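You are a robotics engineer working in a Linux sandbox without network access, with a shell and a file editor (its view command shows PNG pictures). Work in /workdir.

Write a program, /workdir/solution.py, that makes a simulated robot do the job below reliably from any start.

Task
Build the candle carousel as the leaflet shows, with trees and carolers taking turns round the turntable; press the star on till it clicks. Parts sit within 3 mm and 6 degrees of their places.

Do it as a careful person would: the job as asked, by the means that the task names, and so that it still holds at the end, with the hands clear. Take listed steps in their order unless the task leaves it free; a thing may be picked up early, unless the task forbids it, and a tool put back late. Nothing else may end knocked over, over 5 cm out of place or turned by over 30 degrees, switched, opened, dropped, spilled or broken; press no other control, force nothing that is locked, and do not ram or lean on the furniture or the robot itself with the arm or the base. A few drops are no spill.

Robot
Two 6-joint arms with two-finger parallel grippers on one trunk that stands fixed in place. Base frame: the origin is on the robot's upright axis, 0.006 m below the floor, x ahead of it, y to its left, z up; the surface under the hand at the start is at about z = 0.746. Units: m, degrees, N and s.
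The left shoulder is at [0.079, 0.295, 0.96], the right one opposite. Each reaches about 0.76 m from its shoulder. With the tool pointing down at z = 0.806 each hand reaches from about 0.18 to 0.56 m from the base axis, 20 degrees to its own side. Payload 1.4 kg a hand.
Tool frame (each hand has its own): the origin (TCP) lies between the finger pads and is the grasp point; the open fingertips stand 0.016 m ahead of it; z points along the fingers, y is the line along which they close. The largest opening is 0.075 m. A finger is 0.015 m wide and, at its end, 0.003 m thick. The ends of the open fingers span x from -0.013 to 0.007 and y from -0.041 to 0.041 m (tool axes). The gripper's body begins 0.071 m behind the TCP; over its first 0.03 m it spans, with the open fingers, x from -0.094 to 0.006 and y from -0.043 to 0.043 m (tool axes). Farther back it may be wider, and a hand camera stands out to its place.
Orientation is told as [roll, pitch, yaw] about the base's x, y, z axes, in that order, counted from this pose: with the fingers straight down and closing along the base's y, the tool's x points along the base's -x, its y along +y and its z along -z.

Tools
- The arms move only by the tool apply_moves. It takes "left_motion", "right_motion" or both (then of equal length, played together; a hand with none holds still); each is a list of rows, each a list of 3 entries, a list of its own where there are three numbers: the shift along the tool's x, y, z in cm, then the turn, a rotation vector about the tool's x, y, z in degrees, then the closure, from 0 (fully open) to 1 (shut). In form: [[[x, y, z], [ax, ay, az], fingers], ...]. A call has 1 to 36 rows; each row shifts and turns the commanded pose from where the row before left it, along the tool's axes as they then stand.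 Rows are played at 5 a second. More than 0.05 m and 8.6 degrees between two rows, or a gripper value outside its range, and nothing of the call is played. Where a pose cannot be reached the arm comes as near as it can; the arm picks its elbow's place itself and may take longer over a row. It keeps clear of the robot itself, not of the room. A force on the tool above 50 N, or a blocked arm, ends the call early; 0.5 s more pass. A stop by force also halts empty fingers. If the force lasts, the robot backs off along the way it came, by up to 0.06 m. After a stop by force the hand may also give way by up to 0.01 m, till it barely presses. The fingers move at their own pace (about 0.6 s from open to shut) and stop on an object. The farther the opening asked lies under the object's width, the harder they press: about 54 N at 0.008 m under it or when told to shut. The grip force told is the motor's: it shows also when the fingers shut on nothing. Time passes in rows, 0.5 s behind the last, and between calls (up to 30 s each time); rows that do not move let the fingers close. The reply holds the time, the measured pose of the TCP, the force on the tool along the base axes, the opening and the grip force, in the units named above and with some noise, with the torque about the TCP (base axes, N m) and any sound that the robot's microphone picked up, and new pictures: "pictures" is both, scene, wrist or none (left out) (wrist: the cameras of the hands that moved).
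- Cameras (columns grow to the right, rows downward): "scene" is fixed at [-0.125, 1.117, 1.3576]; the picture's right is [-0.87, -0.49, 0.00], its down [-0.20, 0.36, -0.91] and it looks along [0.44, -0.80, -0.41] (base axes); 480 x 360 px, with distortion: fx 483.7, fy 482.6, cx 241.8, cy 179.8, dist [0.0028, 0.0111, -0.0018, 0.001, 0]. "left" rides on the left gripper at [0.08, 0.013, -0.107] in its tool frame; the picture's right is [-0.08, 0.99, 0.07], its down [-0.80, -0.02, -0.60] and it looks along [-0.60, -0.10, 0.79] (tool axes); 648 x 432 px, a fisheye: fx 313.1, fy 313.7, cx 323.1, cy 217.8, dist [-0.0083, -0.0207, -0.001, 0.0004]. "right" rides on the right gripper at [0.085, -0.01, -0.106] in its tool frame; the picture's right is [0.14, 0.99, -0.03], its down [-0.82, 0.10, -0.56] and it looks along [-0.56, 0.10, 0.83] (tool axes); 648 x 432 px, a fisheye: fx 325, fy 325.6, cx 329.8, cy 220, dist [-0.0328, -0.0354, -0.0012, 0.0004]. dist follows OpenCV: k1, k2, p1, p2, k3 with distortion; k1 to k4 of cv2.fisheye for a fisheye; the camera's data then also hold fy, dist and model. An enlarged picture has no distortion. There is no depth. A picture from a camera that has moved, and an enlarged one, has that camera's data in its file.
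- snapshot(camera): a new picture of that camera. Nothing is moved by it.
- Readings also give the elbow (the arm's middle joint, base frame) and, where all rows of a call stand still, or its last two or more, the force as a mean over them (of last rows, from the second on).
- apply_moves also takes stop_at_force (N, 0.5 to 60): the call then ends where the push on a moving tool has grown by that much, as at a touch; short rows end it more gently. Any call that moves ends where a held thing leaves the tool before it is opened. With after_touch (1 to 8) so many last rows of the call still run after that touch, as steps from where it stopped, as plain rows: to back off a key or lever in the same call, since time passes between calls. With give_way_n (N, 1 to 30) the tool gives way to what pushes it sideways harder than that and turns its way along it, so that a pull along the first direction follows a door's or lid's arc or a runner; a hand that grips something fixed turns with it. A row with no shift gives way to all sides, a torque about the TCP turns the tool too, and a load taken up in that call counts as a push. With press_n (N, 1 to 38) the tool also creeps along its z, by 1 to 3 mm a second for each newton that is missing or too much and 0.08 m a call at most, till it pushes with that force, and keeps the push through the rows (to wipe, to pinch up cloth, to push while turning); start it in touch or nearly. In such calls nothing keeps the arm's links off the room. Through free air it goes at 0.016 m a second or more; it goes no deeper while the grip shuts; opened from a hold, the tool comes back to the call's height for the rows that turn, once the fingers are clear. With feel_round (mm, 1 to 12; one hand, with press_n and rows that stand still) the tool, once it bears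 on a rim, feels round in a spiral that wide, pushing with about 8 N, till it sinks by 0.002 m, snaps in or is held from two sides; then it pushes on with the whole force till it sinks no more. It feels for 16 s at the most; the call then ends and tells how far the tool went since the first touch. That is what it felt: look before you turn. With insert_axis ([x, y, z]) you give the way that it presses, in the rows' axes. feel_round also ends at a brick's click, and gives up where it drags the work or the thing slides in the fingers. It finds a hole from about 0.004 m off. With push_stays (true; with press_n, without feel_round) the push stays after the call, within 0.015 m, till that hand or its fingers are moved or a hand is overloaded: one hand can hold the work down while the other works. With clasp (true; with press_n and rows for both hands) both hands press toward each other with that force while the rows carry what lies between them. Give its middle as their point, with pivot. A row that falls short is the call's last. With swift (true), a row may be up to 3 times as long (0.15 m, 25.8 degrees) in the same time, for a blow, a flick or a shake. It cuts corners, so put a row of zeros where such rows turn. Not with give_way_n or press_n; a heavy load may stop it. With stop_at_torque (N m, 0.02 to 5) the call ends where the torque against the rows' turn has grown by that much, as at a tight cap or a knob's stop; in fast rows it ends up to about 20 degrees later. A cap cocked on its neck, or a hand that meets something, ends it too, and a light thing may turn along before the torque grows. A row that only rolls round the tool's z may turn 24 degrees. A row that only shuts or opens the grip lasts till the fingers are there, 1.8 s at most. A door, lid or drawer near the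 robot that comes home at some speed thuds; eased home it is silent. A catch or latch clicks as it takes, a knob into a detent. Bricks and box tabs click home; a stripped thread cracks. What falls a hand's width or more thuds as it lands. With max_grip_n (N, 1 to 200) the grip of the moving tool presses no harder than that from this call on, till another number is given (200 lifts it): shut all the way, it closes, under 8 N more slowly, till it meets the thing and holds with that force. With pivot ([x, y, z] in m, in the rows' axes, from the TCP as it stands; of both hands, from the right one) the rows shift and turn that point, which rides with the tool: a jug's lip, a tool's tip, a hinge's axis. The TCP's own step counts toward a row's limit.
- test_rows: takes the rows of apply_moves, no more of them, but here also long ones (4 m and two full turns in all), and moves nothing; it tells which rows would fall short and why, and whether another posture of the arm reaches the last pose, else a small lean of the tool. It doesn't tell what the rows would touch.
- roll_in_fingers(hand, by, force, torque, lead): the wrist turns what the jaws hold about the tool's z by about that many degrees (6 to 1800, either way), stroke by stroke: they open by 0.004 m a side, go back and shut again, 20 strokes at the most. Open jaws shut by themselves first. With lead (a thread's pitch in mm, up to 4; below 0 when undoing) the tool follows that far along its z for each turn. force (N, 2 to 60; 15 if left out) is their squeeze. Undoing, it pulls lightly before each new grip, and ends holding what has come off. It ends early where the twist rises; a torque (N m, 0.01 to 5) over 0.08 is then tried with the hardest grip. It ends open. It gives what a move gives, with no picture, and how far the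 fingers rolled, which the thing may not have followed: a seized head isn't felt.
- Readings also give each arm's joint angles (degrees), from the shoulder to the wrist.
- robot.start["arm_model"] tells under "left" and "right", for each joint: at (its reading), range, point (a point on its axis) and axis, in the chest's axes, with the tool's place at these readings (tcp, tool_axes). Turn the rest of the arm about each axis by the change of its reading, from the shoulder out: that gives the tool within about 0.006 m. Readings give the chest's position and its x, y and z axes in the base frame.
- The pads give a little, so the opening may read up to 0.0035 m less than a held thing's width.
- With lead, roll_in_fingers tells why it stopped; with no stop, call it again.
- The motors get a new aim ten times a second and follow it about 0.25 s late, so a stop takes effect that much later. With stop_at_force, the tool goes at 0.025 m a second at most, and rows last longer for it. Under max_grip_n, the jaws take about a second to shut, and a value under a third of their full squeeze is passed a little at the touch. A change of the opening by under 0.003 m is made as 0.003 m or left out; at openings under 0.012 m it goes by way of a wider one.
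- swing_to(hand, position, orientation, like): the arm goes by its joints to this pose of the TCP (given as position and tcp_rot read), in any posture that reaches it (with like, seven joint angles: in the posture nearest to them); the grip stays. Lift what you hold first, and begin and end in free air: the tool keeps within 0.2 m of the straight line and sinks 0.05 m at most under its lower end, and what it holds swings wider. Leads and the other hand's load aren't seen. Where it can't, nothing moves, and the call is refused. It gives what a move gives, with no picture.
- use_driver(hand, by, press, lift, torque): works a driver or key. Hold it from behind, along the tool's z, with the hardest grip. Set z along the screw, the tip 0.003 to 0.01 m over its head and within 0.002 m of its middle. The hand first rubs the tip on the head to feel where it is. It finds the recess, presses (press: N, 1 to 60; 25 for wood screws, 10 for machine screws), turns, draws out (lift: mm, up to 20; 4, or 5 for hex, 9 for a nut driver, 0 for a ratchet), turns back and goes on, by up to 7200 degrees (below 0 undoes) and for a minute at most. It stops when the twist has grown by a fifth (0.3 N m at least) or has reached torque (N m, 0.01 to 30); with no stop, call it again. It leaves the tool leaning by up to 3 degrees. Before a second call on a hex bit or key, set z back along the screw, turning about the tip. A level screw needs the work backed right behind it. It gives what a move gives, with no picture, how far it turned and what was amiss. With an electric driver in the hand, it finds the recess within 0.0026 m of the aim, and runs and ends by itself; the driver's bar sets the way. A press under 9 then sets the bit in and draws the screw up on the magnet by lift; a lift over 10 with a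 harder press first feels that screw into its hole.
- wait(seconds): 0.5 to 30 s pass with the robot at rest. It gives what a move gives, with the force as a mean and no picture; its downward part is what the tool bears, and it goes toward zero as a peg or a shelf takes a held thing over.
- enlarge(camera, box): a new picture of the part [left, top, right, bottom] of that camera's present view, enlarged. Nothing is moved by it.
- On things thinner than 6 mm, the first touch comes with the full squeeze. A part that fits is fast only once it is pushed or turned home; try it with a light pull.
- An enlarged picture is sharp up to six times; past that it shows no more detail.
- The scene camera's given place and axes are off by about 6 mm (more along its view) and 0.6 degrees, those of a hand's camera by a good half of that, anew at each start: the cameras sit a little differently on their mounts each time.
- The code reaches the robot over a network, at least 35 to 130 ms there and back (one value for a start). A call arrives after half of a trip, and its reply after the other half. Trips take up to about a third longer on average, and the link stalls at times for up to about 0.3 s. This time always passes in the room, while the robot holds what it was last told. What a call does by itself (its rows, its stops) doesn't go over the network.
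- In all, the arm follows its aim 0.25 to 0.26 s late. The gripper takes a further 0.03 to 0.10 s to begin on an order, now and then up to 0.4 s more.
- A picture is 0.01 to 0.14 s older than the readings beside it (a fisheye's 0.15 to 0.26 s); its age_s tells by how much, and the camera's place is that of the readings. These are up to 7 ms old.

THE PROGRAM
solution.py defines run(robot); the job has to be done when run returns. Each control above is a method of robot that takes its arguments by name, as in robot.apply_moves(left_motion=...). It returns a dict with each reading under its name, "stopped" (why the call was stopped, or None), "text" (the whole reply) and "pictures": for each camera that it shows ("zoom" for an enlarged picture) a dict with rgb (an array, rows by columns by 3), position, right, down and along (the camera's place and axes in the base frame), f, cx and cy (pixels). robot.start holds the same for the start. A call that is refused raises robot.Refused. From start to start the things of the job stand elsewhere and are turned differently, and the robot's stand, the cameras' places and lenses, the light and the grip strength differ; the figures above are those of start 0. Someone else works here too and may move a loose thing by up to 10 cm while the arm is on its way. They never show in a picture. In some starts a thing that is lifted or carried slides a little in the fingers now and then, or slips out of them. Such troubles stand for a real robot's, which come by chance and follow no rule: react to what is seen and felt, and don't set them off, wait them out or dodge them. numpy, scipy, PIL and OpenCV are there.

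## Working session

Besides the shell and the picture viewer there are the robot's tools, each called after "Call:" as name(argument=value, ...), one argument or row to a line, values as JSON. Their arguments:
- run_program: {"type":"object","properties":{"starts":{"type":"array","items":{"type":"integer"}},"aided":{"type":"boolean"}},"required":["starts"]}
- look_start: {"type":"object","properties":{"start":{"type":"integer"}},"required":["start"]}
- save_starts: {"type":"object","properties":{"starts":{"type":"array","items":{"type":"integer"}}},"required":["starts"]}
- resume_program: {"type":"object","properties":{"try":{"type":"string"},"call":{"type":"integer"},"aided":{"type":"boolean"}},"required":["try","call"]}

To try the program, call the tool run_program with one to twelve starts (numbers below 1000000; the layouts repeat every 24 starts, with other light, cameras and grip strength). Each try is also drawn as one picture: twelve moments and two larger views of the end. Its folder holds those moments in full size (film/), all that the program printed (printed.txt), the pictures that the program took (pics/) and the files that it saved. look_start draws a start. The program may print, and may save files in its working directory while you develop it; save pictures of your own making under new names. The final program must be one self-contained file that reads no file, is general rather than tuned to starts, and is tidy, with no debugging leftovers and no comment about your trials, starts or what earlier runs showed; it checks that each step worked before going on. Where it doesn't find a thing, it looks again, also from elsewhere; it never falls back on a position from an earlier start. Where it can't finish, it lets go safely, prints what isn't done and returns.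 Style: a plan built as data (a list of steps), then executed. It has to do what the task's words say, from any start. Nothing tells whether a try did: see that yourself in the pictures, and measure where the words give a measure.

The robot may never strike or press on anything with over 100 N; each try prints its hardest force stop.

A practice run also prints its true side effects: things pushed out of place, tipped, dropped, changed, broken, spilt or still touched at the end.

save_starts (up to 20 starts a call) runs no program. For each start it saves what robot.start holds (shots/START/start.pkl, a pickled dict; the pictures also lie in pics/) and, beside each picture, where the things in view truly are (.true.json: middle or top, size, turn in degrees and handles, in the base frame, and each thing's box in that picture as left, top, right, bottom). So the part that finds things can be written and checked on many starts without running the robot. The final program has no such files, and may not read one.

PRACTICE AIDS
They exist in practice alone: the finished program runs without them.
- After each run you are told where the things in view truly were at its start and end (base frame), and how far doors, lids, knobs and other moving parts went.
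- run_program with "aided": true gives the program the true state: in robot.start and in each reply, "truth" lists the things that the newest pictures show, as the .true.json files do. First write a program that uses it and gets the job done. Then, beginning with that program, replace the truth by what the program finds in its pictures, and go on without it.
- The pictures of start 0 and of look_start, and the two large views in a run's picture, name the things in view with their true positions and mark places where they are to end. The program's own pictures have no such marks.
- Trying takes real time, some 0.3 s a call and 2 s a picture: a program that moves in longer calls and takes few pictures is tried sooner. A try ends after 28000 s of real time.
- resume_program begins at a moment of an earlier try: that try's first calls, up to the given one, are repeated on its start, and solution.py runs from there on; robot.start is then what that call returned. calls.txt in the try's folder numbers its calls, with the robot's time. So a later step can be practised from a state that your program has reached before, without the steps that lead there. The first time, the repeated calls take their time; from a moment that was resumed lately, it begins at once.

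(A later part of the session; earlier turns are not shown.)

```bash
cd /workdir && cat src/a_geometry.py src/b_arm.py src/c_shapes.py
```

```text
import itertools
from contextlib import suppress
from dataclasses import dataclass
from functools import lru_cache

import cv2
import numpy as np
from scipy.optimize import least_squares
from scipy.sparse.csgraph import dijkstra
from scipy.spatial import ConvexHull
from scipy.spatial.distance import cdist
from scipy.spatial.transform import Rotation

MM = 0.001
DEG = np.pi / 180
UP = np.array([0.0, 0.0, 1.0])
HANDS = ("left", "right")
FINGERS_DOWN = np.diag([-1.0, 1.0, -1.0])


class Trouble(Exception):
    """A step did not work."""


# ---------------------------------------------------------------- geometry

def unit(v):
    v = np.asarray(v, float)
    return v / (np.linalg.norm(v, axis=-1, keepdims=True) + 1e-12)


def norm(v):
    return np.linalg.norm(v, axis=-1)


def turn(rotvec):
    rotvec = np.asarray(rotvec, float)
    return cv2.Rodrigues(rotvec)[0] if rotvec.ndim == 1 else Rotation.from_rotvec(rotvec).as_matrix()


def turn_of(matrix):
    return Rotation.from_matrix(matrix).as_rotvec()


def turn_onto(a, b):
    """The shortest rotation that takes direction a to direction b."""
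    axis = np.cross(a, b)
    return turn(unit(axis) * np.arctan2(norm(axis), np.dot(a, b)))


def pose(position=(0, 0, 0), rotation=np.eye(3)):
    result = np.zeros(max(np.shape(position)[:-1], np.shape(rotation)[:-2]) + (4, 4))
    result[..., :3, :3], result[..., :3, 3], result[..., 3, 3] = rotation, position, 1
    return result


def inverse(frame):
    return np.linalg.inv(frame)


def place(frame, points):
    origin = frame[:3, 3] if frame.ndim == 2 else frame[..., None, :3, 3]
    return np.asarray(points, float) @ frame[..., :3, :3].swapaxes(-1, -2) + origin


def shifted(frame, shift):
    return pose(frame[..., :3, 3] + shift, frame[..., :3, :3])


def nudged(frame, twist):
    """The frame shifted by twist[:3] and turned about its own origin by twist[3:]."""
    return pose(frame[:3, 3] + twist[:3], turn(twist[3:]) @ frame[:3, :3])


def twist_between(a, b):
    return np.r_[b[:3, 3] - a[:3, 3], turn_of(b[:3, :3] @ a[:3, :3].T)]


def lean_of(frame):
    return np.arccos(np.clip(frame[..., 2, 2], -1, 1))


def yaw_of(frame):
    level = turn_onto(frame[:3, 2], UP) @ frame[:3, 0]
    return np.arctan2(level[1], level[0])


def heading(angle):
    return np.stack([np.cos(angle), np.sin(angle), np.zeros_like(angle)], -1)


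def wrap(angle, period=2 * np.pi):
    return (angle + period / 2) % period - period / 2


def spun(angle):
    return pose(rotation=turn(np.multiply.outer(angle, UP)))


def pitched(angle):
    return pose(rotation=turn(np.multiply.outer(angle, [0, 1, 0])))


def hand_pose(position, yaw, tilt):
    """The tool with its fingers leaning by tilt from straight down, toward the heading yaw."""
    return pose(position) @ spun(yaw) @ pitched(-tilt) @ pose(rotation=FINGERS_DOWN)


def grid(*values):
    """All combinations of the values, as one array for each."""
    return [a.ravel() for a in np.meshgrid(*values, indexing="ij")]


def ramp(value, zero, one):
    return np.clip((value - zero) / (one - zero), 0, 1)


# ---------------------------------------------------------------- arm kinematics

SHOULDER = {"left": np.array([0.06, 0.3, 0.96]), "right": np.array([0.06, -0.3, 0.96])}
JOINT_AXES = np.eye(3)[[2, 1, 1, 1, 0, 2]]
LINKS = np.array([[20, 0, 0], [0, 0, 264], [245, 0, 60], [0, 0, -74], [0, 0, 0], [-44, 0, -166.3]]) * MM
JOINT_RANGE = np.array([[-148, 148], [-88, 118], [-88, 85], [-178, -2], [-88, 88], [-118, 118]]) * DEG


def forward(hand, joints):
    """The six joint frames and, last, the tool's pose."""
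    joints = np.asarray(joints, float)
    frame, frames = pose(SHOULDER[hand]), []
    for k, (axis, link) in enumerate(zip(JOINT_AXES, LINKS)):
        skew, angle = np.pad(np.cross(np.eye(3), axis), (0, 1)), joints[..., k, None, None]
        frames.append(frame @ (np.eye(4) + np.sin(angle) * skew + (1 - np.cos(angle)) * (skew @ skew)))
        frame = frames[-1] @ pose(link)
    return np.stack(frames + [frame @ pose(rotation=FINGERS_DOWN)], -3)


def tool_pose(hand, joints):
    return forward(hand, joints)[..., 6, :, :]


def jacobian(hand, joints, point):
    """The twist at a point of the tool for a turn of each joint, as columns."""
    frames = forward(hand, joints)[:6]
    axes = np.einsum("jab,jb->ja", frames[:, :3, :3], JOINT_AXES)
    return np.c_[np.cross(axes, point - frames[:, :3, 3]), axes].T


def joints_for(hand, tools):
    """Elbow-up joint angles for tool poses, and a measure of how far the arm stays from full stretch."""
    axes = tools[..., :3, :3] @ FINGERS_DOWN
    wrist = tools[..., :3, 3] - axes @ LINKS[5] - SHOULDER[hand]
    swing = np.arctan2(wrist[..., 1], wrist[..., 0])
    out, side = heading(swing), heading(swing + np.pi / 2)
    back = axes[..., 2]
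    pitch = np.arctan2((back * out).sum(-1), back[..., 2])
    roll = -np.arcsin(np.clip((back * side).sum(-1), -1, 1))
    ahead = out * np.cos(pitch)[..., None] - UP * np.sin(pitch)[..., None]
    spin = np.arctan2(-(ahead * axes[..., 1]).sum(-1), (ahead * axes[..., 0]).sum(-1))
    far = norm(wrist[..., :2]) - LINKS[0, 0] - LINKS[3, 2] * np.sin(pitch)
    high = wrist[..., 2] - LINKS[3, 2] * np.cos(pitch)
    upper, fore = norm(LINKS[1]), norm(LINKS[2])
    cosine = (far ** 2 + high ** 2 - upper ** 2 - fore ** 2) / (2 * upper * fore)
    bend = np.arccos(np.clip(cosine, -1, 1))
    lift = np.arctan2(far, high) - np.arctan2(fore * np.sin(bend), upper + fore * np.cos(bend))
    elbow = bend - np.arctan2(LINKS[2, 0], LINKS[2, 2])
    return np.stack([swing, lift, elbow, pitch - lift - elbow, roll, spin], -1), (0.95 - cosine) * 2


# ---------------------------------------------------------------- shapes

SKIN = 0.03 * MM


def spaced(length, spacing):
    count = max(1, int(np.ceil(length / spacing)))
    return (np.arange(count) + 0.5) / count


def along_lines(starts, ends, spacing):
    """Evenly spaced points on line pieces, and the index of the piece that each lies on."""
    counts = np.maximum(1, np.ceil(norm(ends - starts) / spacing)).astype(int)
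    index = np.repeat(np.arange(len(counts)), counts)
    share = (np.arange(len(index)) - (np.cumsum(counts) - counts)[index] + 0.5) / counts[index]
    return starts[index] + share[:, None] * (ends - starts)[index], index


class Turned:
    """A solid of revolution. Its profile of (radius, height) in mm runs outward, up and inward.

    A third entry of 0 marks a corner of the profile that shows no edge.
    """

    def __init__(self, profile, at=(0, 0, 0)):
        self.at = np.asarray(at, float) * MM
        self.profile = np.array([row[:2] for row in profile], float) * MM
        self.rings = [i for i, row in enumerate(profile) if row[0] > 0 and len(row) == 2]
        step = np.diff(self.profile, axis=0)
        self.normals = unit(step[:, ::-1] * [1, -1])
        heights = self.profile[:, 1]
        self.middle = self.at + UP * (heights.max() + heights.min()) / 2
        self.extent = np.hypot(self.profile[:, 0].max(), np.ptp(heights) / 2)
        self.corners = self.at + np.concatenate([ring_of(16, radius) + UP * z for radius, z in self.profile])

    def outline(self, eye, spacing):
        """Points, directions and outward normals of the rings and of the outline seen from eye."""
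        pieces = []
        for i in self.rings:
            radius, height = self.profile[i]
            angles = 2 * np.pi * spaced(2 * np.pi * radius, min(spacing, radius))
            lean = unit(self.normals[max(i - 1, 0):i + 1].sum(0))
            out = heading(angles)
            pieces.append((out * radius + UP * height, heading(angles + np.pi / 2), out * lean[0] + UP * lean[1]))
        eye = eye - self.at
        low, high, normals = self.profile[:-1], self.profile[1:], self.normals
        cosine = (low[:, 0] - normals[:, 1] * (eye[2] - low[:, 1]) / np.maximum(normals[:, 0], 1e-6))
        cosine = cosine / (norm(eye[:2]) + 1e-9)
        grazed = np.flatnonzero((normals[:, 0] > 0.05) & (np.abs(cosine) < 1))
        for side in (-1, 1) if len(grazed) else ():
            out = heading(np.arctan2(eye[1], eye[0]) + side * np.arccos(cosine[grazed]))
            starts, ends, outward = (out * a[grazed, :1] + UP * a[grazed, 1:] for a in (low, high, normals))
            points, index = along_lines(starts, ends, spacing)
            pieces.append((points, unit(ends - starts)[index], outward[index]))
        points, directions, outward = (np.concatenate(a) for a in zip(*pieces))
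        return points + self.at, directions, outward

    def hides(self, points, eye):
        start, way = (points - self.at)[:, None], (eye - points)[:, None]
        low, step = self.profile[:-1], np.diff(self.profile, axis=0)
        rise = np.where(np.abs(step[:, 1]) < 1e-6, 1e-6, step[:, 1])
        slope = step[:, 0] / rise
        radius, growth = low[:, 0] + slope * (start[..., 2] - low[:, 1]), slope * way[..., 2]
        a = (way[..., :2] ** 2).sum(-1) - growth ** 2 + 1e-15
        b = (start[..., :2] * way[..., :2]).sum(-1) - radius * growth
        square = b * b - a * ((start[..., :2] ** 2).sum(-1) - radius ** 2)
        hidden = np.zeros(len(points), bool)
        for sign in (-1, 1):
            share = (-b + sign * np.sqrt(np.maximum(square, 0))) / a
            level = (start[..., 2] + share * way[..., 2] - low[:, 1]) / rise
            hidden |= ((square > 0) & (share > 0) & (share < 1) & (level >= 0) & (level <= 1)).any(1)
        return hidden

    def distance(self, points):
        """Distance from the solid with its holes filled; below zero inside it."""
        local = points - self.at
        radius, height = norm(local[:, :2])[:, None], local[:, 2:]
        outer = self.normals[:, 0] > 0.05
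        low, high = self.profile[:-1][outer], self.profile[1:][outer]
        level = np.clip((height - low[:, 1]) / (high[:, 1] - low[:, 1]), 0, 1)
        aside = radius - (low[:, 0] + level * (high[:, 0] - low[:, 0]))
        beyond = np.maximum(low[:, 1] - height, height - high[:, 1])
        outside = np.hypot(np.maximum(aside, 0), np.maximum(beyond, 0))
        return np.where(outside > 0, outside, aside).min(1)


class Block:
    """The convex solid round some corners, given in mm."""

    def __init__(self, corners):
        self.corners = corners = np.asarray(corners, float) * MM
        hull = ConvexHull(corners)
        self.planes = hull.equations[np.unique(hull.equations.round(6), axis=0, return_index=True)[1]]
        edges = {}
        for face, others in enumerate(hull.neighbors):
            for other in others:
                if hull.equations[face, :3] @ hull.equations[other, :3] < 0.97:
                    ends = tuple(sorted(set(hull.simplices[face]) & set(hull.simplices[other])))
                    edges[ends] = unit(hull.equations[face, :3] + hull.equations[other, :3])
        self.edges = corners[np.array(sorted(edges))]
        self.outward = np.array([edges[ends] for ends in sorted(edges)])
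        self.middle = (corners.max(0) + corners.min(0)) / 2
        self.extent = norm(corners - self.middle).max()

    def outline(self, eye, spacing):
        points, index = along_lines(self.edges[:, 0], self.edges[:, 1], spacing)
        return points, unit(self.edges[:, 1] - self.edges[:, 0])[index], self.outward[index]

    def hides(self, points, eye):
        gap = points @ self.planes[:, :3].T + self.planes[:, 3]
        rate = (eye - points) @ self.planes[:, :3].T + 1e-15
        enter = np.where(rate < 0, -gap / rate, 0).max(1)
        leave = np.where(rate > 0, -gap / rate, 1).min(1)
        return np.maximum(enter, 0) < np.minimum(leave, 1)

    def distance(self, points):
        return (points @ self.planes[:, :3].T + self.planes[:, 3]).max(1)


class Balls:
    """Balls that stand for something bulky; centres and radii in m."""

    def __init__(self, centres, radii):
        self.centres, self.radii = centres, radii
        self.corners = np.r_[centres - radii[:, None], centres + radii[:, None]]
        self.middle = centres.mean(0)
        self.extent = (norm(centres - self.middle) + radii).max()

    def hides(self, points, eye):
        way = self.centres - eye
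        along = np.clip(unit(points - eye) @ way.T, 0, norm(points - eye)[:, None])
        beside = (way ** 2).sum(1) - 2 * along * (unit(points - eye) @ way.T) + along ** 2
        return (beside < self.radii ** 2).any(1)

    def distance(self, points):
        return (cdist(points, self.centres) - self.radii).min(1)


def slab(outline, low, high, frame=None):
    corners = np.array([(x, y, z) for z in (low, high) for x, y, *_ in outline], float)
    return Block(corners if frame is None else place(frame, corners))


def box(x, y, z, frame=None):
    return slab(list(itertools.product(x, y)), *z, frame)


def ring_of(count, radius, first=0.0):
    return radius * heading(first + 2 * np.pi * np.arange(count) / count)


class Frame:
    """A pose that may ride on another one."""

    def __init__(self, local=None, parent=None):
        self.local, self.parent = pose() if local is None else local, parent

    @property
    def world(self):
        return self.local if self.parent is None else self.parent.world @ self.local

    @world.setter
    def world(self, value):
        self.local = value if self.parent is None else inverse(self.parent.world) @ value

    @property
    def position(self):
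        return self.world[:3, 3]

    def ride_on(self, parent):
        world = self.world
        self.parent, self.world = parent, world

    def chain(self):
        return [self] + ([] if self.parent is None else self.parent.chain())


class Body(Frame):
    """Solids at a pose, enlarged by scale."""

    def __init__(self, kind, solids, scale=1.0, local=None, parent=None):
        super().__init__(local, parent)
        self.kind, self.solids, self.scale = kind, solids, scale
        self.corners = np.concatenate([solid.corners for solid in solids])

    def point(self, local_mm):
        return place(self.world, np.asarray(local_mm, float) * MM * self.scale)

    def own(self, points):
        return place(inverse(self.world), points) / self.scale

    def outline(self, eye, spacing):
        eye, frame = self.own(eye), self.world
        pieces = [solid.outline(eye, spacing / self.scale) for solid in self.solids]
        points, directions, outward = (np.concatenate(a) for a in zip(*pieces))
        return place(frame, points * self.scale), directions @ frame[:3, :3].T, outward @ frame[:3, :3].T

    def hides(self, points, eye):
        points, eye = self.own(points), self.own(eye)
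        rays, hidden = unit(points - eye), np.zeros(len(points), bool)
        for solid in self.solids:
            way = solid.middle - eye
            near = ~hidden & (way @ way - (rays @ way) ** 2 < (solid.extent + MM) ** 2)
            if near.any():
                hidden[near] = solid.hides(points[near], eye)
        return hidden

    def distance(self, points, limits):
        """Distances of points from the body, cut off at their limits."""
        points, result = self.own(points), limits.copy()
        for solid in self.solids:
            near = np.flatnonzero(((points - solid.middle) ** 2).sum(1) < (solid.extent + result / self.scale) ** 2)
            if len(near):
                result[near] = np.minimum(result[near], solid.distance(points[near]) * self.scale)
        return result

    def bounds(self):
        corners = place(self.world, self.corners * self.scale)
        return corners.min(0), corners.max(0)
```

```bash
cd /workdir && cat src/d_kit.py src/e_pictures.py
```

```text
# ---------------------------------------------------------------- the kit (mm, at its nominal size)

@dataclass
class Mark:
    """A colour that shows at some spots of a part and not at others.

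    A spot is x, y and z in the part, a step toward the eye and a step aside.
    """
    colour: str
    inside: np.ndarray
    outside: np.ndarray


def band(colour, radius, heights, plain=()):
    """A colour all round a turned part at these heights, but not beside it or at the plain heights."""
    beside = [(0, 0, z, 0, side * (radius + 5)) for z in heights for side in (-1, 1)]
    return Mark(colour, np.array([(0, 0, z, 0.9 * radius, side * radius) for z in heights for side in (-0.4, 0.4)]),
                np.array(beside + [(0, 0, z, 0.9 * radius, 0) for z in plain]))


def patch(colour, inside, outside):
    return Mark(colour, *(np.pad(np.reshape(spots, (-1, 3)), ((0, 0), (0, 2))) for spots in (inside, outside)))


@dataclass(eq=False)
class Kind:
    """holds: height and width of each place to grip; depth: how far it goes into or onto its seat;
    period: the turn after which it looks the same, if it is not round; fallen: its lean when it has fallen over.
    """
    name: str
    solids: list
    marks: list
    holds: list
    depth: float = 0.0
    period: float = 0.0
    fallen: float = 90 * DEG


def octagon(width):
    return ring_of(8, width / np.cos(22.5 * DEG), 22.5 * DEG)


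SOCKETS, CUPS, PEGS = ring_of(4, 68, 45 * DEG), ring_of(4, 85), ring_of(4, 32.1)
BASE = Kind(
    "base",
    [slab(octagon(103.25), 0.4, 14.3), slab(octagon(100), 14.3, 17),
     Turned([(12.83, 17), (12.83, 30.3), (6.77, 30.3), (5.44, 28.8), (5.44, 17, 0)])]
    + [Turned([(11.47, 17), (11.47, 31.4), (7.64, 31.4), (6.29, 29.9), (6.29, 17, 0)], at) for at in SOCKETS]
    + [Turned([(15.9, 17, 0), (15.9, 17.8), (10.39, 17.8), (10.39, 31.5), (8.36, 31.5), (7.48, 30), (7.48, 17, 0)], at)
       for at in CUPS],
    [patch("wood", np.r_[ring_of(4, 35), ring_of(8, 75)] + 17 * UP, ring_of(16, 128)),
     patch("red", np.r_[ring_of(12, 102), ring_of(12, 108, 0.26)] + 8 * UP, ring_of(6, 50) + 17 * UP)],
    holds=[(26, 25.7), (29, 25.7)], period=90 * DEG, fallen=0)
TURNTABLE = Kind(
    "turntable",
    [Turned([(0, 0), (3.1, 0), (5, 2.4), (5, 12.5), (47.1, 12.5), (47.1, 16.9), (46.1, 18), (9.53, 18), (9.53, 42),
             (6.73, 42), (4.47, 39.8), (4.47, 18, 0)])]
    + [Turned([(3, 18.05), (3, 24.5), (1.65, 26), (0, 26)], at) for at in PEGS],
    [patch("white", np.r_[ring_of(8, 42), ring_of(4, 28, 45 * DEG)] + 18 * UP, ring_of(12, 57) + 15 * UP),
     patch("wood", [(0, 0, 24), (0, 0, 32), (0, 0, 39)], ring_of(8, 42) + 18 * UP)],
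    holds=[(31, 19), (35, 19)], depth=12.5, period=90 * DEG, fallen=20 * DEG)
TREE = Kind(
    "tree",
    [Turned([(3.53, 8, 0), (3.53, 1.46), (4.94, 0), (9.46, 0), (9.46, 16), (11.9, 16), (7.15, 29), (10.45, 29),
             (5.22, 42), (7.97, 42), (1.07, 55), (0, 55)])],
    [band("green", 8, (5, 12, 19, 26, 33, 43), (-7, 66))],
    holds=[(18, 23.8), (22, 23.8)], depth=8, fallen=96 * DEG)
CAROLER = Kind(
    "caroler",
    [Turned([(3.53, 8, 0), (3.53, 1.46), (4.94, 0), (10.55, 0), (10.55, 12), (10.55, 14.8), (10.55, 23), (5.53, 26.5),
             (7.9, 30, 0), (7.9, 36.1), (8.86, 36.1), (8.86, 38.1), (6.58, 38.1), (6.58, 50), (0, 50)])],
    [band("red", 10.5, (4, 8, 18, 21), (-7, 42)), patch("dark", [(0, 0, 43), (0, 0, 48)], [(0, 0, 64)])],
    holds=[(15, 21.1), (19, 21.1)], depth=8)
PILLAR = Kind(
    "pillar",
    [Turned([(0, 0), (4.2, 0), (5.8, 2), (5.8, 14.3), (7.5, 14.3, 0), (8.46, 15.5), (8.46, 19.7), (8.46, 23.4),
             (8.46, 60.5), (8.46, 70), (8.46, 103.4), (8.46, 107.1), (8.46, 113.3), (7.5, 114.5), (4.1, 114.5),
             (4.1, 122, 0), (1.7, 127.7), (0, 127.7)])],
    [band("green", 8.5, (64, 67), (52, 80)), band("wood", 8.5, (22, 35, 50, 80, 92, 105), (65, 65)),
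     band("red", 8.5, (21.5, 105), (32, 95))],
    holds=[(70, 16.9), (98, 16.9)], depth=14.3)
CROSS = Kind(
    "cross",
    [Turned([(14, 0), (14, 23.7), (6.77, 23.7), (4.62, 21.75), (4.62, 0, 0)])]
    + [Turned([(4.85, 0, 0), (11.5, 0), (11.5, 6.6), (4.85, 6.6), (4.85, 0, 0)], at) for at in SOCKETS]
    + [box((8, 60), (-6.37, 6.37), (0, 6.3), spun(angle * DEG)) for angle in range(45, 360, 90)],
    [patch("red", np.concatenate([share * SOCKETS for share in (0.3, 0.6, 0.88, 1.1)]) + 6 * UP,
           np.r_[ring_of(4, 40), ring_of(4, 60), 1.3 * SOCKETS])],
    holds=[(16, 28), (19, 28)], depth=13.2, period=90 * DEG, fallen=0)
SPINDLE = Kind(
    "spindle",
    [Turned([(0, 0), (2.6, 0), (3.9, 1.8, 0), (3.9, 154, 0), (2.6, 155.8), (0, 155.8)])],
    [band("dark", 3.9, np.arange(42, 155, 10), (165, 170, 175))],
    holds=[(132, 7.8), (142, 7.8)], depth=20)
CANDLE = Kind(
    "candle",
    [Turned([(0, 0), (5.6, 0), (7.05, 2, 0), (7.05, 60.5, 0), (1.3, 68.9), (0, 68.9)])],
    [band("white", 7, (20, 29, 38, 47, 56, 62), (-7, 82))],
    holds=[(44, 14.1), (54, 14.1)], depth=13.7)
FAN = Kind(
    "fan",
    [Turned([(4.5, 14, 0), (4.5, 2.2), (6.7, 0), (13.9, 0), (13.9, 30.3), (12.43, 32), (2.79, 32), (2.79, 39.3),
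             (1.48, 40.8), (0, 40.8)])]
    + [slab([(x, side * y) for x, y in ((12, 2.9), (82.9, 16), (87.6, 12.15)) for side in (-1, 1)], -0.85, 0.85,
            spun(angle * DEG) @ pose(9.1 * UP, turn((23.7 * DEG, 0, 0)))) for angle in range(0, 360, 45)],
    [patch("wood", ring_of(6, 40) + 10 * UP, []),
     patch("spokes", np.concatenate([ring_of(40, radius, radius) for radius in (35, 48, 61, 74)]) + 10 * UP, [])],
    holds=[(22, 27.8), (25, 27.8)], depth=14, period=45 * DEG, fallen=0)
STAR = Kind(
    "star",
    [Turned([(3.25, 9, 0), (3.25, 1.37), (4.86, 0), (9.13, 0), (9.13, 13.56), (0, 13.56)])]
    + [slab([(0, 0), (15.9, 0), 7.08 * heading(36 * DEG), 7.08 * heading(-36 * DEG)], -2.77, 2.77,
            pose(27.4 * UP) @ pitched(-90 * DEG) @ spun(angle * DEG)) for angle in range(0, 360, 72)],
    [band("yellow", 9, (4, 10), (-7,)), patch("yellow", [(0, 0, 23), (0, 0, 33), (0, -6, 29), (0, 6, 29)], [(0, 0, 50)])],
    holds=[(7, 18.3), (10, 18.3)], depth=8.8, period=180 * DEG, fallen=98 * DEG)


# ---------------------------------------------------------------- pictures and model fitting

DIRECTIONS = 12


def camera_pose(data):
    axes = np.array([data["right"], data["down"], data["along"]], float).T
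    return pose(data["position"], Rotation.from_matrix(axes).as_matrix())


class Picture:
    """A camera's picture, with the frame of the camera that took it."""

    def __init__(self, data, camera, screens=()):
        self.rgb = np.asarray(data["rgb"])
        self.camera = camera
        self.size = np.array(self.rgb.shape[1::-1])
        self.focal = np.array([data["f"], data.get("fy", data["f"])])
        self.centre = np.array([data["cx"], data["cy"]])
        self.lens = np.asarray(data["dist"]) if data.get("model") == "fisheye" else None
        self.screens = list(screens)
        self.cache = {}

    def _bent(self, angle):
        return angle * np.polyval(np.r_[self.lens[::-1], 1], angle ** 2)

    def pixels(self, points):
        local = place(inverse(self.camera.world), points)
        if self.lens is None:
            return self.centre + self.focal * local[..., :2] / np.maximum(local[..., 2:], 1e-4)
        angle = np.minimum(np.arctan2(norm(local[..., :2]), local[..., 2]), 1.35)
        return self.centre + self.focal * unit(local[..., :2]) * self._bent(angle)[..., None]

    def rays(self, pixels):
        flat = (np.asarray(pixels, float) - self.centre) / self.focal
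        angle = np.arctan(norm(flat)) if self.lens is None else norm(flat)
        for _ in range(0 if self.lens is None else 8):
            angle = np.minimum(angle + norm(flat) - self._bent(angle), 1.5)
        local = np.concatenate([unit(flat) * np.sin(angle)[..., None], np.cos(angle)[..., None]], -1)
        return local @ self.camera.world[:3, :3].T

    def on_level(self, pixels, height):
        rays, eye = self.rays(pixels), self.camera.position
        return eye + rays * (height - eye[2]) / np.minimum(rays[..., 2:], -0.05)

    def covers(self, points, margin=3):
        pixels = self.pixels(points)
        ahead = unit(points - self.camera.position) @ self.camera.world[:3, 2] > np.cos(56 * DEG)
        return ahead & ((pixels > margin) & (pixels < self.size - 1 - margin)).all(-1)

    def shows(self, points, bodies):
        seen = self.covers(points)
        for body in list(bodies) + self.screens:
            if seen.any():
                seen[seen] = ~body.hides(points[seen], self.camera.position)
        return seen

    def grain(self, point):
        """The length that one pixel covers at a point."""
        way = point - self.camera.position
        return (norm(way) if self.lens is not None else abs(way @ self.camera.world[:3, 2])) / self.focal[0]

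    def colours(self):
        """For each named colour, how much of it each pixel has; "free" marks those that no screen covers."""
        if "colours" not in self.cache:
            red, green, blue = cv2.split(np.log(cv2.GaussianBlur(self.rgb.astype(np.float32), (0, 0), 1.0) + 6))
            warmth, yellow, light = red - green, green - blue, red - cv2.blur(red, (61, 61))
            pixels = np.stack(grid(np.arange(4, self.size[1], 8), np.arange(4, self.size[0], 8))[::-1], 1)
            free = self.shows(self.camera.position + 0.25 * self.rays(pixels), []).reshape(self.size[::-1] // 8)
            self.cache["colours"] = {
                "wood": ramp(warmth, 0.15, 0.45), "red": ramp(warmth, 0.45, 1.0), "green": ramp(warmth, 0.2, -0.25),
                "yellow": ramp(yellow, 0.6, 1.5) * ramp(warmth, 0.1, 0.3) * ramp(warmth, 1.2, 0.9),
                "white": ramp(blue - cv2.blur(blue, (121, 121)), -0.2, 0.9) * ramp(warmth + yellow, 1.2, 0.7),
                "dark": ramp(light, 0.3, -0.7) * ramp(warmth, -0.2, 0) * ramp(warmth, 1.0, 0.7),
                "free": cv2.resize(cv2.erode(free.astype(np.float32), None), tuple(self.size))}
        return self.cache["colours"]

    def sample(self, colour, points):
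        """How much of a colour the points show, and whether they are in sight.

        The colour "spokes" stands for edges that run toward the middle of the points.
        """
        pixels = self.pixels(points)
        columns, rows = np.moveaxis(np.clip(np.rint(pixels), 0, self.size - 1).astype(int), -1, 0)
        seen = self.colours()["free"][rows, columns] * (columns % (self.size[0] - 1) > 0) * (rows % (self.size[1] - 1) > 0)
        if colour == "spokes":
            across = (pixels - pixels.sum(-2, keepdims=True) / max(pixels.shape[-2], 1))[..., ::-1] * [1, -1]
            return 3 * self.edge_score(pixels, across, 0) * seen, seen
        return self.colours()[colour][rows, columns] * seen, seen

    def slopes(self, level):
        """Colour gradients at a level of the pyramid, in units of the picture's noise."""
        if ("slopes", level) not in self.cache:
            image = self.rgb.astype(np.float32)
            for _ in range(level):
                image = cv2.pyrDown(image)
            image = np.log(cv2.GaussianBlur(image, (0, 0), 1.0 if level == 0 else 0.6) + 30)
            image = image @ np.array([[0.33, 1, 0.4], [0.33, -1, 0.4], [0.33, 0, -0.8]], np.float32)
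            slopes = np.stack([cv2.Sobel(image, -1, 1, 0), cv2.Sobel(image, -1, 0, 1)]) / 8
            noise = 1.48 * np.median(np.abs(slopes[:, ::3, ::3]), axis=(0, 1, 2))
            self.cache["slopes", level] = slopes / np.clip(noise, 0.002, 0.008).astype(np.float32)
        return self.cache["slopes", level]

    def edge_maps(self, level):
        """For each direction of an edge's normal, how well each pixel lies on such an edge."""
        if ("maps", level) not in self.cache:
            gx, gy = self.slopes(level)
            a, b = (cv2.GaussianBlur(m.sum(-1), (0, 0), 0.6) for m in (gx * gx - gy * gy, 2 * gx * gy))
            size, angle = np.hypot(a, b) ** 0.5, np.arctan2(b, a) / 2
            columns, rows = np.meshgrid(*(np.arange(n, dtype=np.float32) for n in size.shape[::-1]))
            beside = [cv2.remap(size, columns + s * np.cos(angle), rows + s * np.sin(angle), cv2.INTER_LINEAR)
                      for s in (-1, 1, -3, 3)]
            crest = np.maximum(size - np.minimum(beside[2], beside[3]) - 1, 0) * (size >= np.maximum(*beside[:2]))
            crest = crest ** 2 / (crest ** 2 + 9)
            maps = [crest * np.maximum(np.cos(2 * (angle - np.pi * k / DIRECTIONS)), 0) ** 3 for k in range(DIRECTIONS)]
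            self.cache["maps", level] = np.array([cv2.GaussianBlur(m, (0, 0), 1.0) * 2.5 for m in maps])
        return self.cache["maps", level]

    def edge_score(self, pixels, normals, level):
        """How well points with these normals lie on edges, from 0 to about 1 each."""
        maps = self.edge_maps(level)
        bins = np.rint(np.arctan2(normals[..., 1], normals[..., 0]) / np.pi * DIRECTIONS).astype(int) % DIRECTIONS
        at = np.clip(np.rint(pixels / 2 ** level).astype(int), 0, np.array(maps.shape[:0:-1]) - 1)
        return maps[bins, at[..., 1], at[..., 0]]

    def edges_near(self, pixels, normals, reach):
        """Offsets (pixels) and weights of the strongest edges along each normal."""
        level = int(np.clip(np.log2(reach / 6), 0, 3))
        half = int(np.ceil(reach / 2 ** level)) + 1
        tangents = normals[:, ::-1] * [-1, 1]
        spots = (pixels[:, None, None] / 2 ** level + np.arange(-half, half + 1)[:, None, None] * normals[:, None, None]
                 + np.array([-2.0, 0, 2.0])[:, None] * tangents[:, None, None])
        spots = spots.reshape(len(pixels), -1, 2).astype(np.float32)
        gx, gy = (cv2.remap(s, spots, None, cv2.INTER_LINEAR).reshape(len(pixels), -1, 3, 3).mean(2)
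                  for s in self.slopes(level))
        across = norm(gx * normals[:, :1, None] + gy * normals[:, 1:, None])
        skew = norm(gx * tangents[:, :1, None] + gy * tangents[:, 1:, None])[:, 1:-1]
        before, here, after = across[:, :-2], across[:, 1:-1], across[:, 2:]
        size = np.maximum(here - 1.5 * skew - 1, 0) * ((here > before) & (here >= after))
        offsets = np.arange(1 - half, half) + 0.5 * (after - before) / np.maximum(2 * here - before - after, 1e-6)
        best = np.argsort(-size, axis=1)[:, :3]
        size = np.take_along_axis(size, best, 1)
        return np.take_along_axis(offsets, best, 1) * 2 ** level * (size > 0), size / (size + 3)


class Trace:
    """The edges of a body that a picture should show."""

    def __init__(self, picture, body, others=(), spacing=6):
        self.picture, self.body = picture, body
        step = max(spacing * picture.grain(body.position), 0.6 * MM)
        points, directions, outward = body.outline(picture.camera.position, step)
        seen = picture.shows(points + SKIN * outward, [body] + [b for b in others if b is not body])
        self.local = place(inverse(body.world), points[seen])
        self.directions = directions[seen] @ body.world[:3, :3]
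        self.update()

    def update(self):
        self.points = place(self.body.world, self.local)
        self.pixels = self.picture.pixels(self.points)
        ahead = self.picture.pixels(place(self.body.world, self.local + 1e-5 * self.directions))
        self.normals = unit(ahead - self.pixels)[:, ::-1] * [1, -1]

    def match(self, reach):
        """Note the edges within reach (m) of each point, and how a shift of the point moves it over them."""
        self.pull = np.stack([((self.picture.pixels(self.points + 1e-5 * axis) - self.pixels) * self.normals).sum(1)
                              for axis in np.eye(3)], 1) / 1e-5
        self.reach = max(reach * np.median(norm(self.pull)), 2.5)
        self.offsets, self.weights = self.picture.edges_near(self.pixels, self.normals, self.reach)

    def support(self, slack=0.35 * MM):
        """For each point, how clearly an edge lies on it."""
        if not len(self.points):
            return np.zeros(0)
        self.update()
        self.match(2 * slack)
        return (np.minimum(2 * self.weights, 1) * (np.abs(self.offsets) < self.reach / 2.2)).max(1)


def leeway(frame, shift, angle, pivot=None, axes=None):
    """One-sigma twists of a frame, as columns: shifts along and turns about axes through pivot."""
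    axes = np.eye(3) if axes is None else axes
    arm = np.zeros(3) if pivot is None else frame.position - pivot
    twists = [np.r_[size * axis, 0, 0, 0] for size, axis in zip(np.broadcast_to(shift, 3), axes.T) if size]
    twists += [size * np.r_[np.cross(axis, arm), axis] for size, axis in zip(np.broadcast_to(angle, 3), axes.T) if size]
    return np.array(twists).T


class Fit:
    """Moves the loose frames, within their leeway, till the bodies' edges lie on those of the pictures."""

    def __init__(self, pictures, bodies, loose, others=()):
        self.pictures, self.bodies, self.loose = pictures, bodies, loose
        self.others = list(dict.fromkeys(list(bodies) + list(others)))
        ends = np.cumsum([0] + [twists.shape[1] for twists in loose.values()])
        self.columns = {frame: slice(a, b) for frame, a, b in zip(loose, ends, ends[1:])}
        self.moved = np.zeros(ends[-1])
        self.stiffness = np.eye(ends[-1])
        self.traces, self.score = [], 0.0

    def trace(self, reach):
        traces = [Trace(picture, body, self.others) for picture in self.pictures for body in self.bodies]
        self.traces = [trace for trace in traces if len(trace.points) > 3]
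        for trace in self.traces:
            trace.match(reach)
        return bool(self.traces)

    def motion(self, points, frame, against):
        """How points riding on frame move against another frame, for each free parameter."""
        result = np.zeros((len(points), 3, len(self.moved)))
        for sign, chain in ((1, frame.chain()), (-1, against.chain())):
            for link in (link for link in chain if link in self.loose):
                twists = self.loose[link]
                swing = np.cross(twists[3:].T[None], (points - link.position)[:, None])
                result[:, :, self.columns[link]] += sign * (twists[:3] + swing.transpose(0, 2, 1))
        return result

    def apply(self, step):
        for frame in sorted(self.loose, key=lambda frame: -len(frame.chain())):
            frame.world = nudged(frame.world, self.loose[frame] @ step[self.columns[frame]])
        self.moved += step

    def seek(self, picture, bodies, reach):
        """Slide the bodies together over a picture, by up to reach (m), to where they fit best."""
        traces = [Trace(picture, body, self.others) for body in bodies]
        points, pixels, normals = (np.concatenate([getattr(t, name) for t in traces])
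                                   for name in ("points", "pixels", "normals"))
        if len(points) < 10:
            return self
        middle, thin = points.mean(0), slice(None, None, 1 + len(points) // 400)
        span = reach / picture.grain(middle)
        level = int(np.clip(np.log2(min(span / 6, 0.9 * MM / picture.grain(middle))), 0, 3))
        steps = np.arange(-np.ceil(span / 2 ** level), np.ceil(span / 2 ** level) + 1) * 2 ** level
        shifts = np.stack(np.meshgrid(steps, steps), -1).reshape(-1, 2)
        scores = picture.edge_score(pixels[thin] + shifts[:, None], normals[thin], level).mean(1)
        best = shifts[np.argmax(scores * (1 - 0.15 * (norm(shifts) / span) ** 2))]
        self.score = scores.max()
        slope = (picture.pixels(middle + 1e-5 * np.eye(3)) - picture.pixels(middle)).T / 1e-5
        effect = slope @ self.motion(middle[None], bodies[0], picture.camera)[0]
        gain = np.linalg.solve(self.stiffness, effect.T)
        self.apply(gain @ np.linalg.solve(effect @ gain + 0.25 * np.eye(2), best))
        self.stiffness += effect.T @ effect / 4 ** level
        return self

    def settle(self, *reaches):
        """Refine with edges looked for within each of these distances (m) in turn."""
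        for reach in reaches:
            if not self.trace(reach):
                break
            effect = np.concatenate([np.einsum("ni,nik->nk", t.pull, self.motion(t.points, t.body, t.picture.camera))
                                     for t in self.traces])
            offsets, weights = (np.concatenate([getattr(t, name) for t in self.traces]) for name in ("offsets", "weights"))
            spans = np.concatenate([np.full(len(t.points), t.reach) for t in self.traces])
            step = np.zeros(len(self.moved))
            for share in (0.5, 0.4, 0.33, 0.27, 0.22, 0.2):
                width = np.maximum(share * spans, 0.6)
                belief = weights * np.exp(-0.5 * ((offsets - (effect @ step)[:, None]) / width[:, None]) ** 2)
                total = belief.sum(1) + 1e-9
                weighted = effect.T * total / (total + 0.15) / (2 * width) ** 2
                self.stiffness = weighted @ effect + np.eye(len(step))
                step = np.linalg.solve(self.stiffness, weighted @ ((belief * offsets).sum(1) / total) - self.moved)
            self.apply(step)
        return self

    def support(self, body):
        """The share of a body's visible edges that the pictures bear out."""
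        values = np.concatenate([np.zeros(5)] + [t.support() for t in self.traces if t.body is body])
        return values.mean()
```

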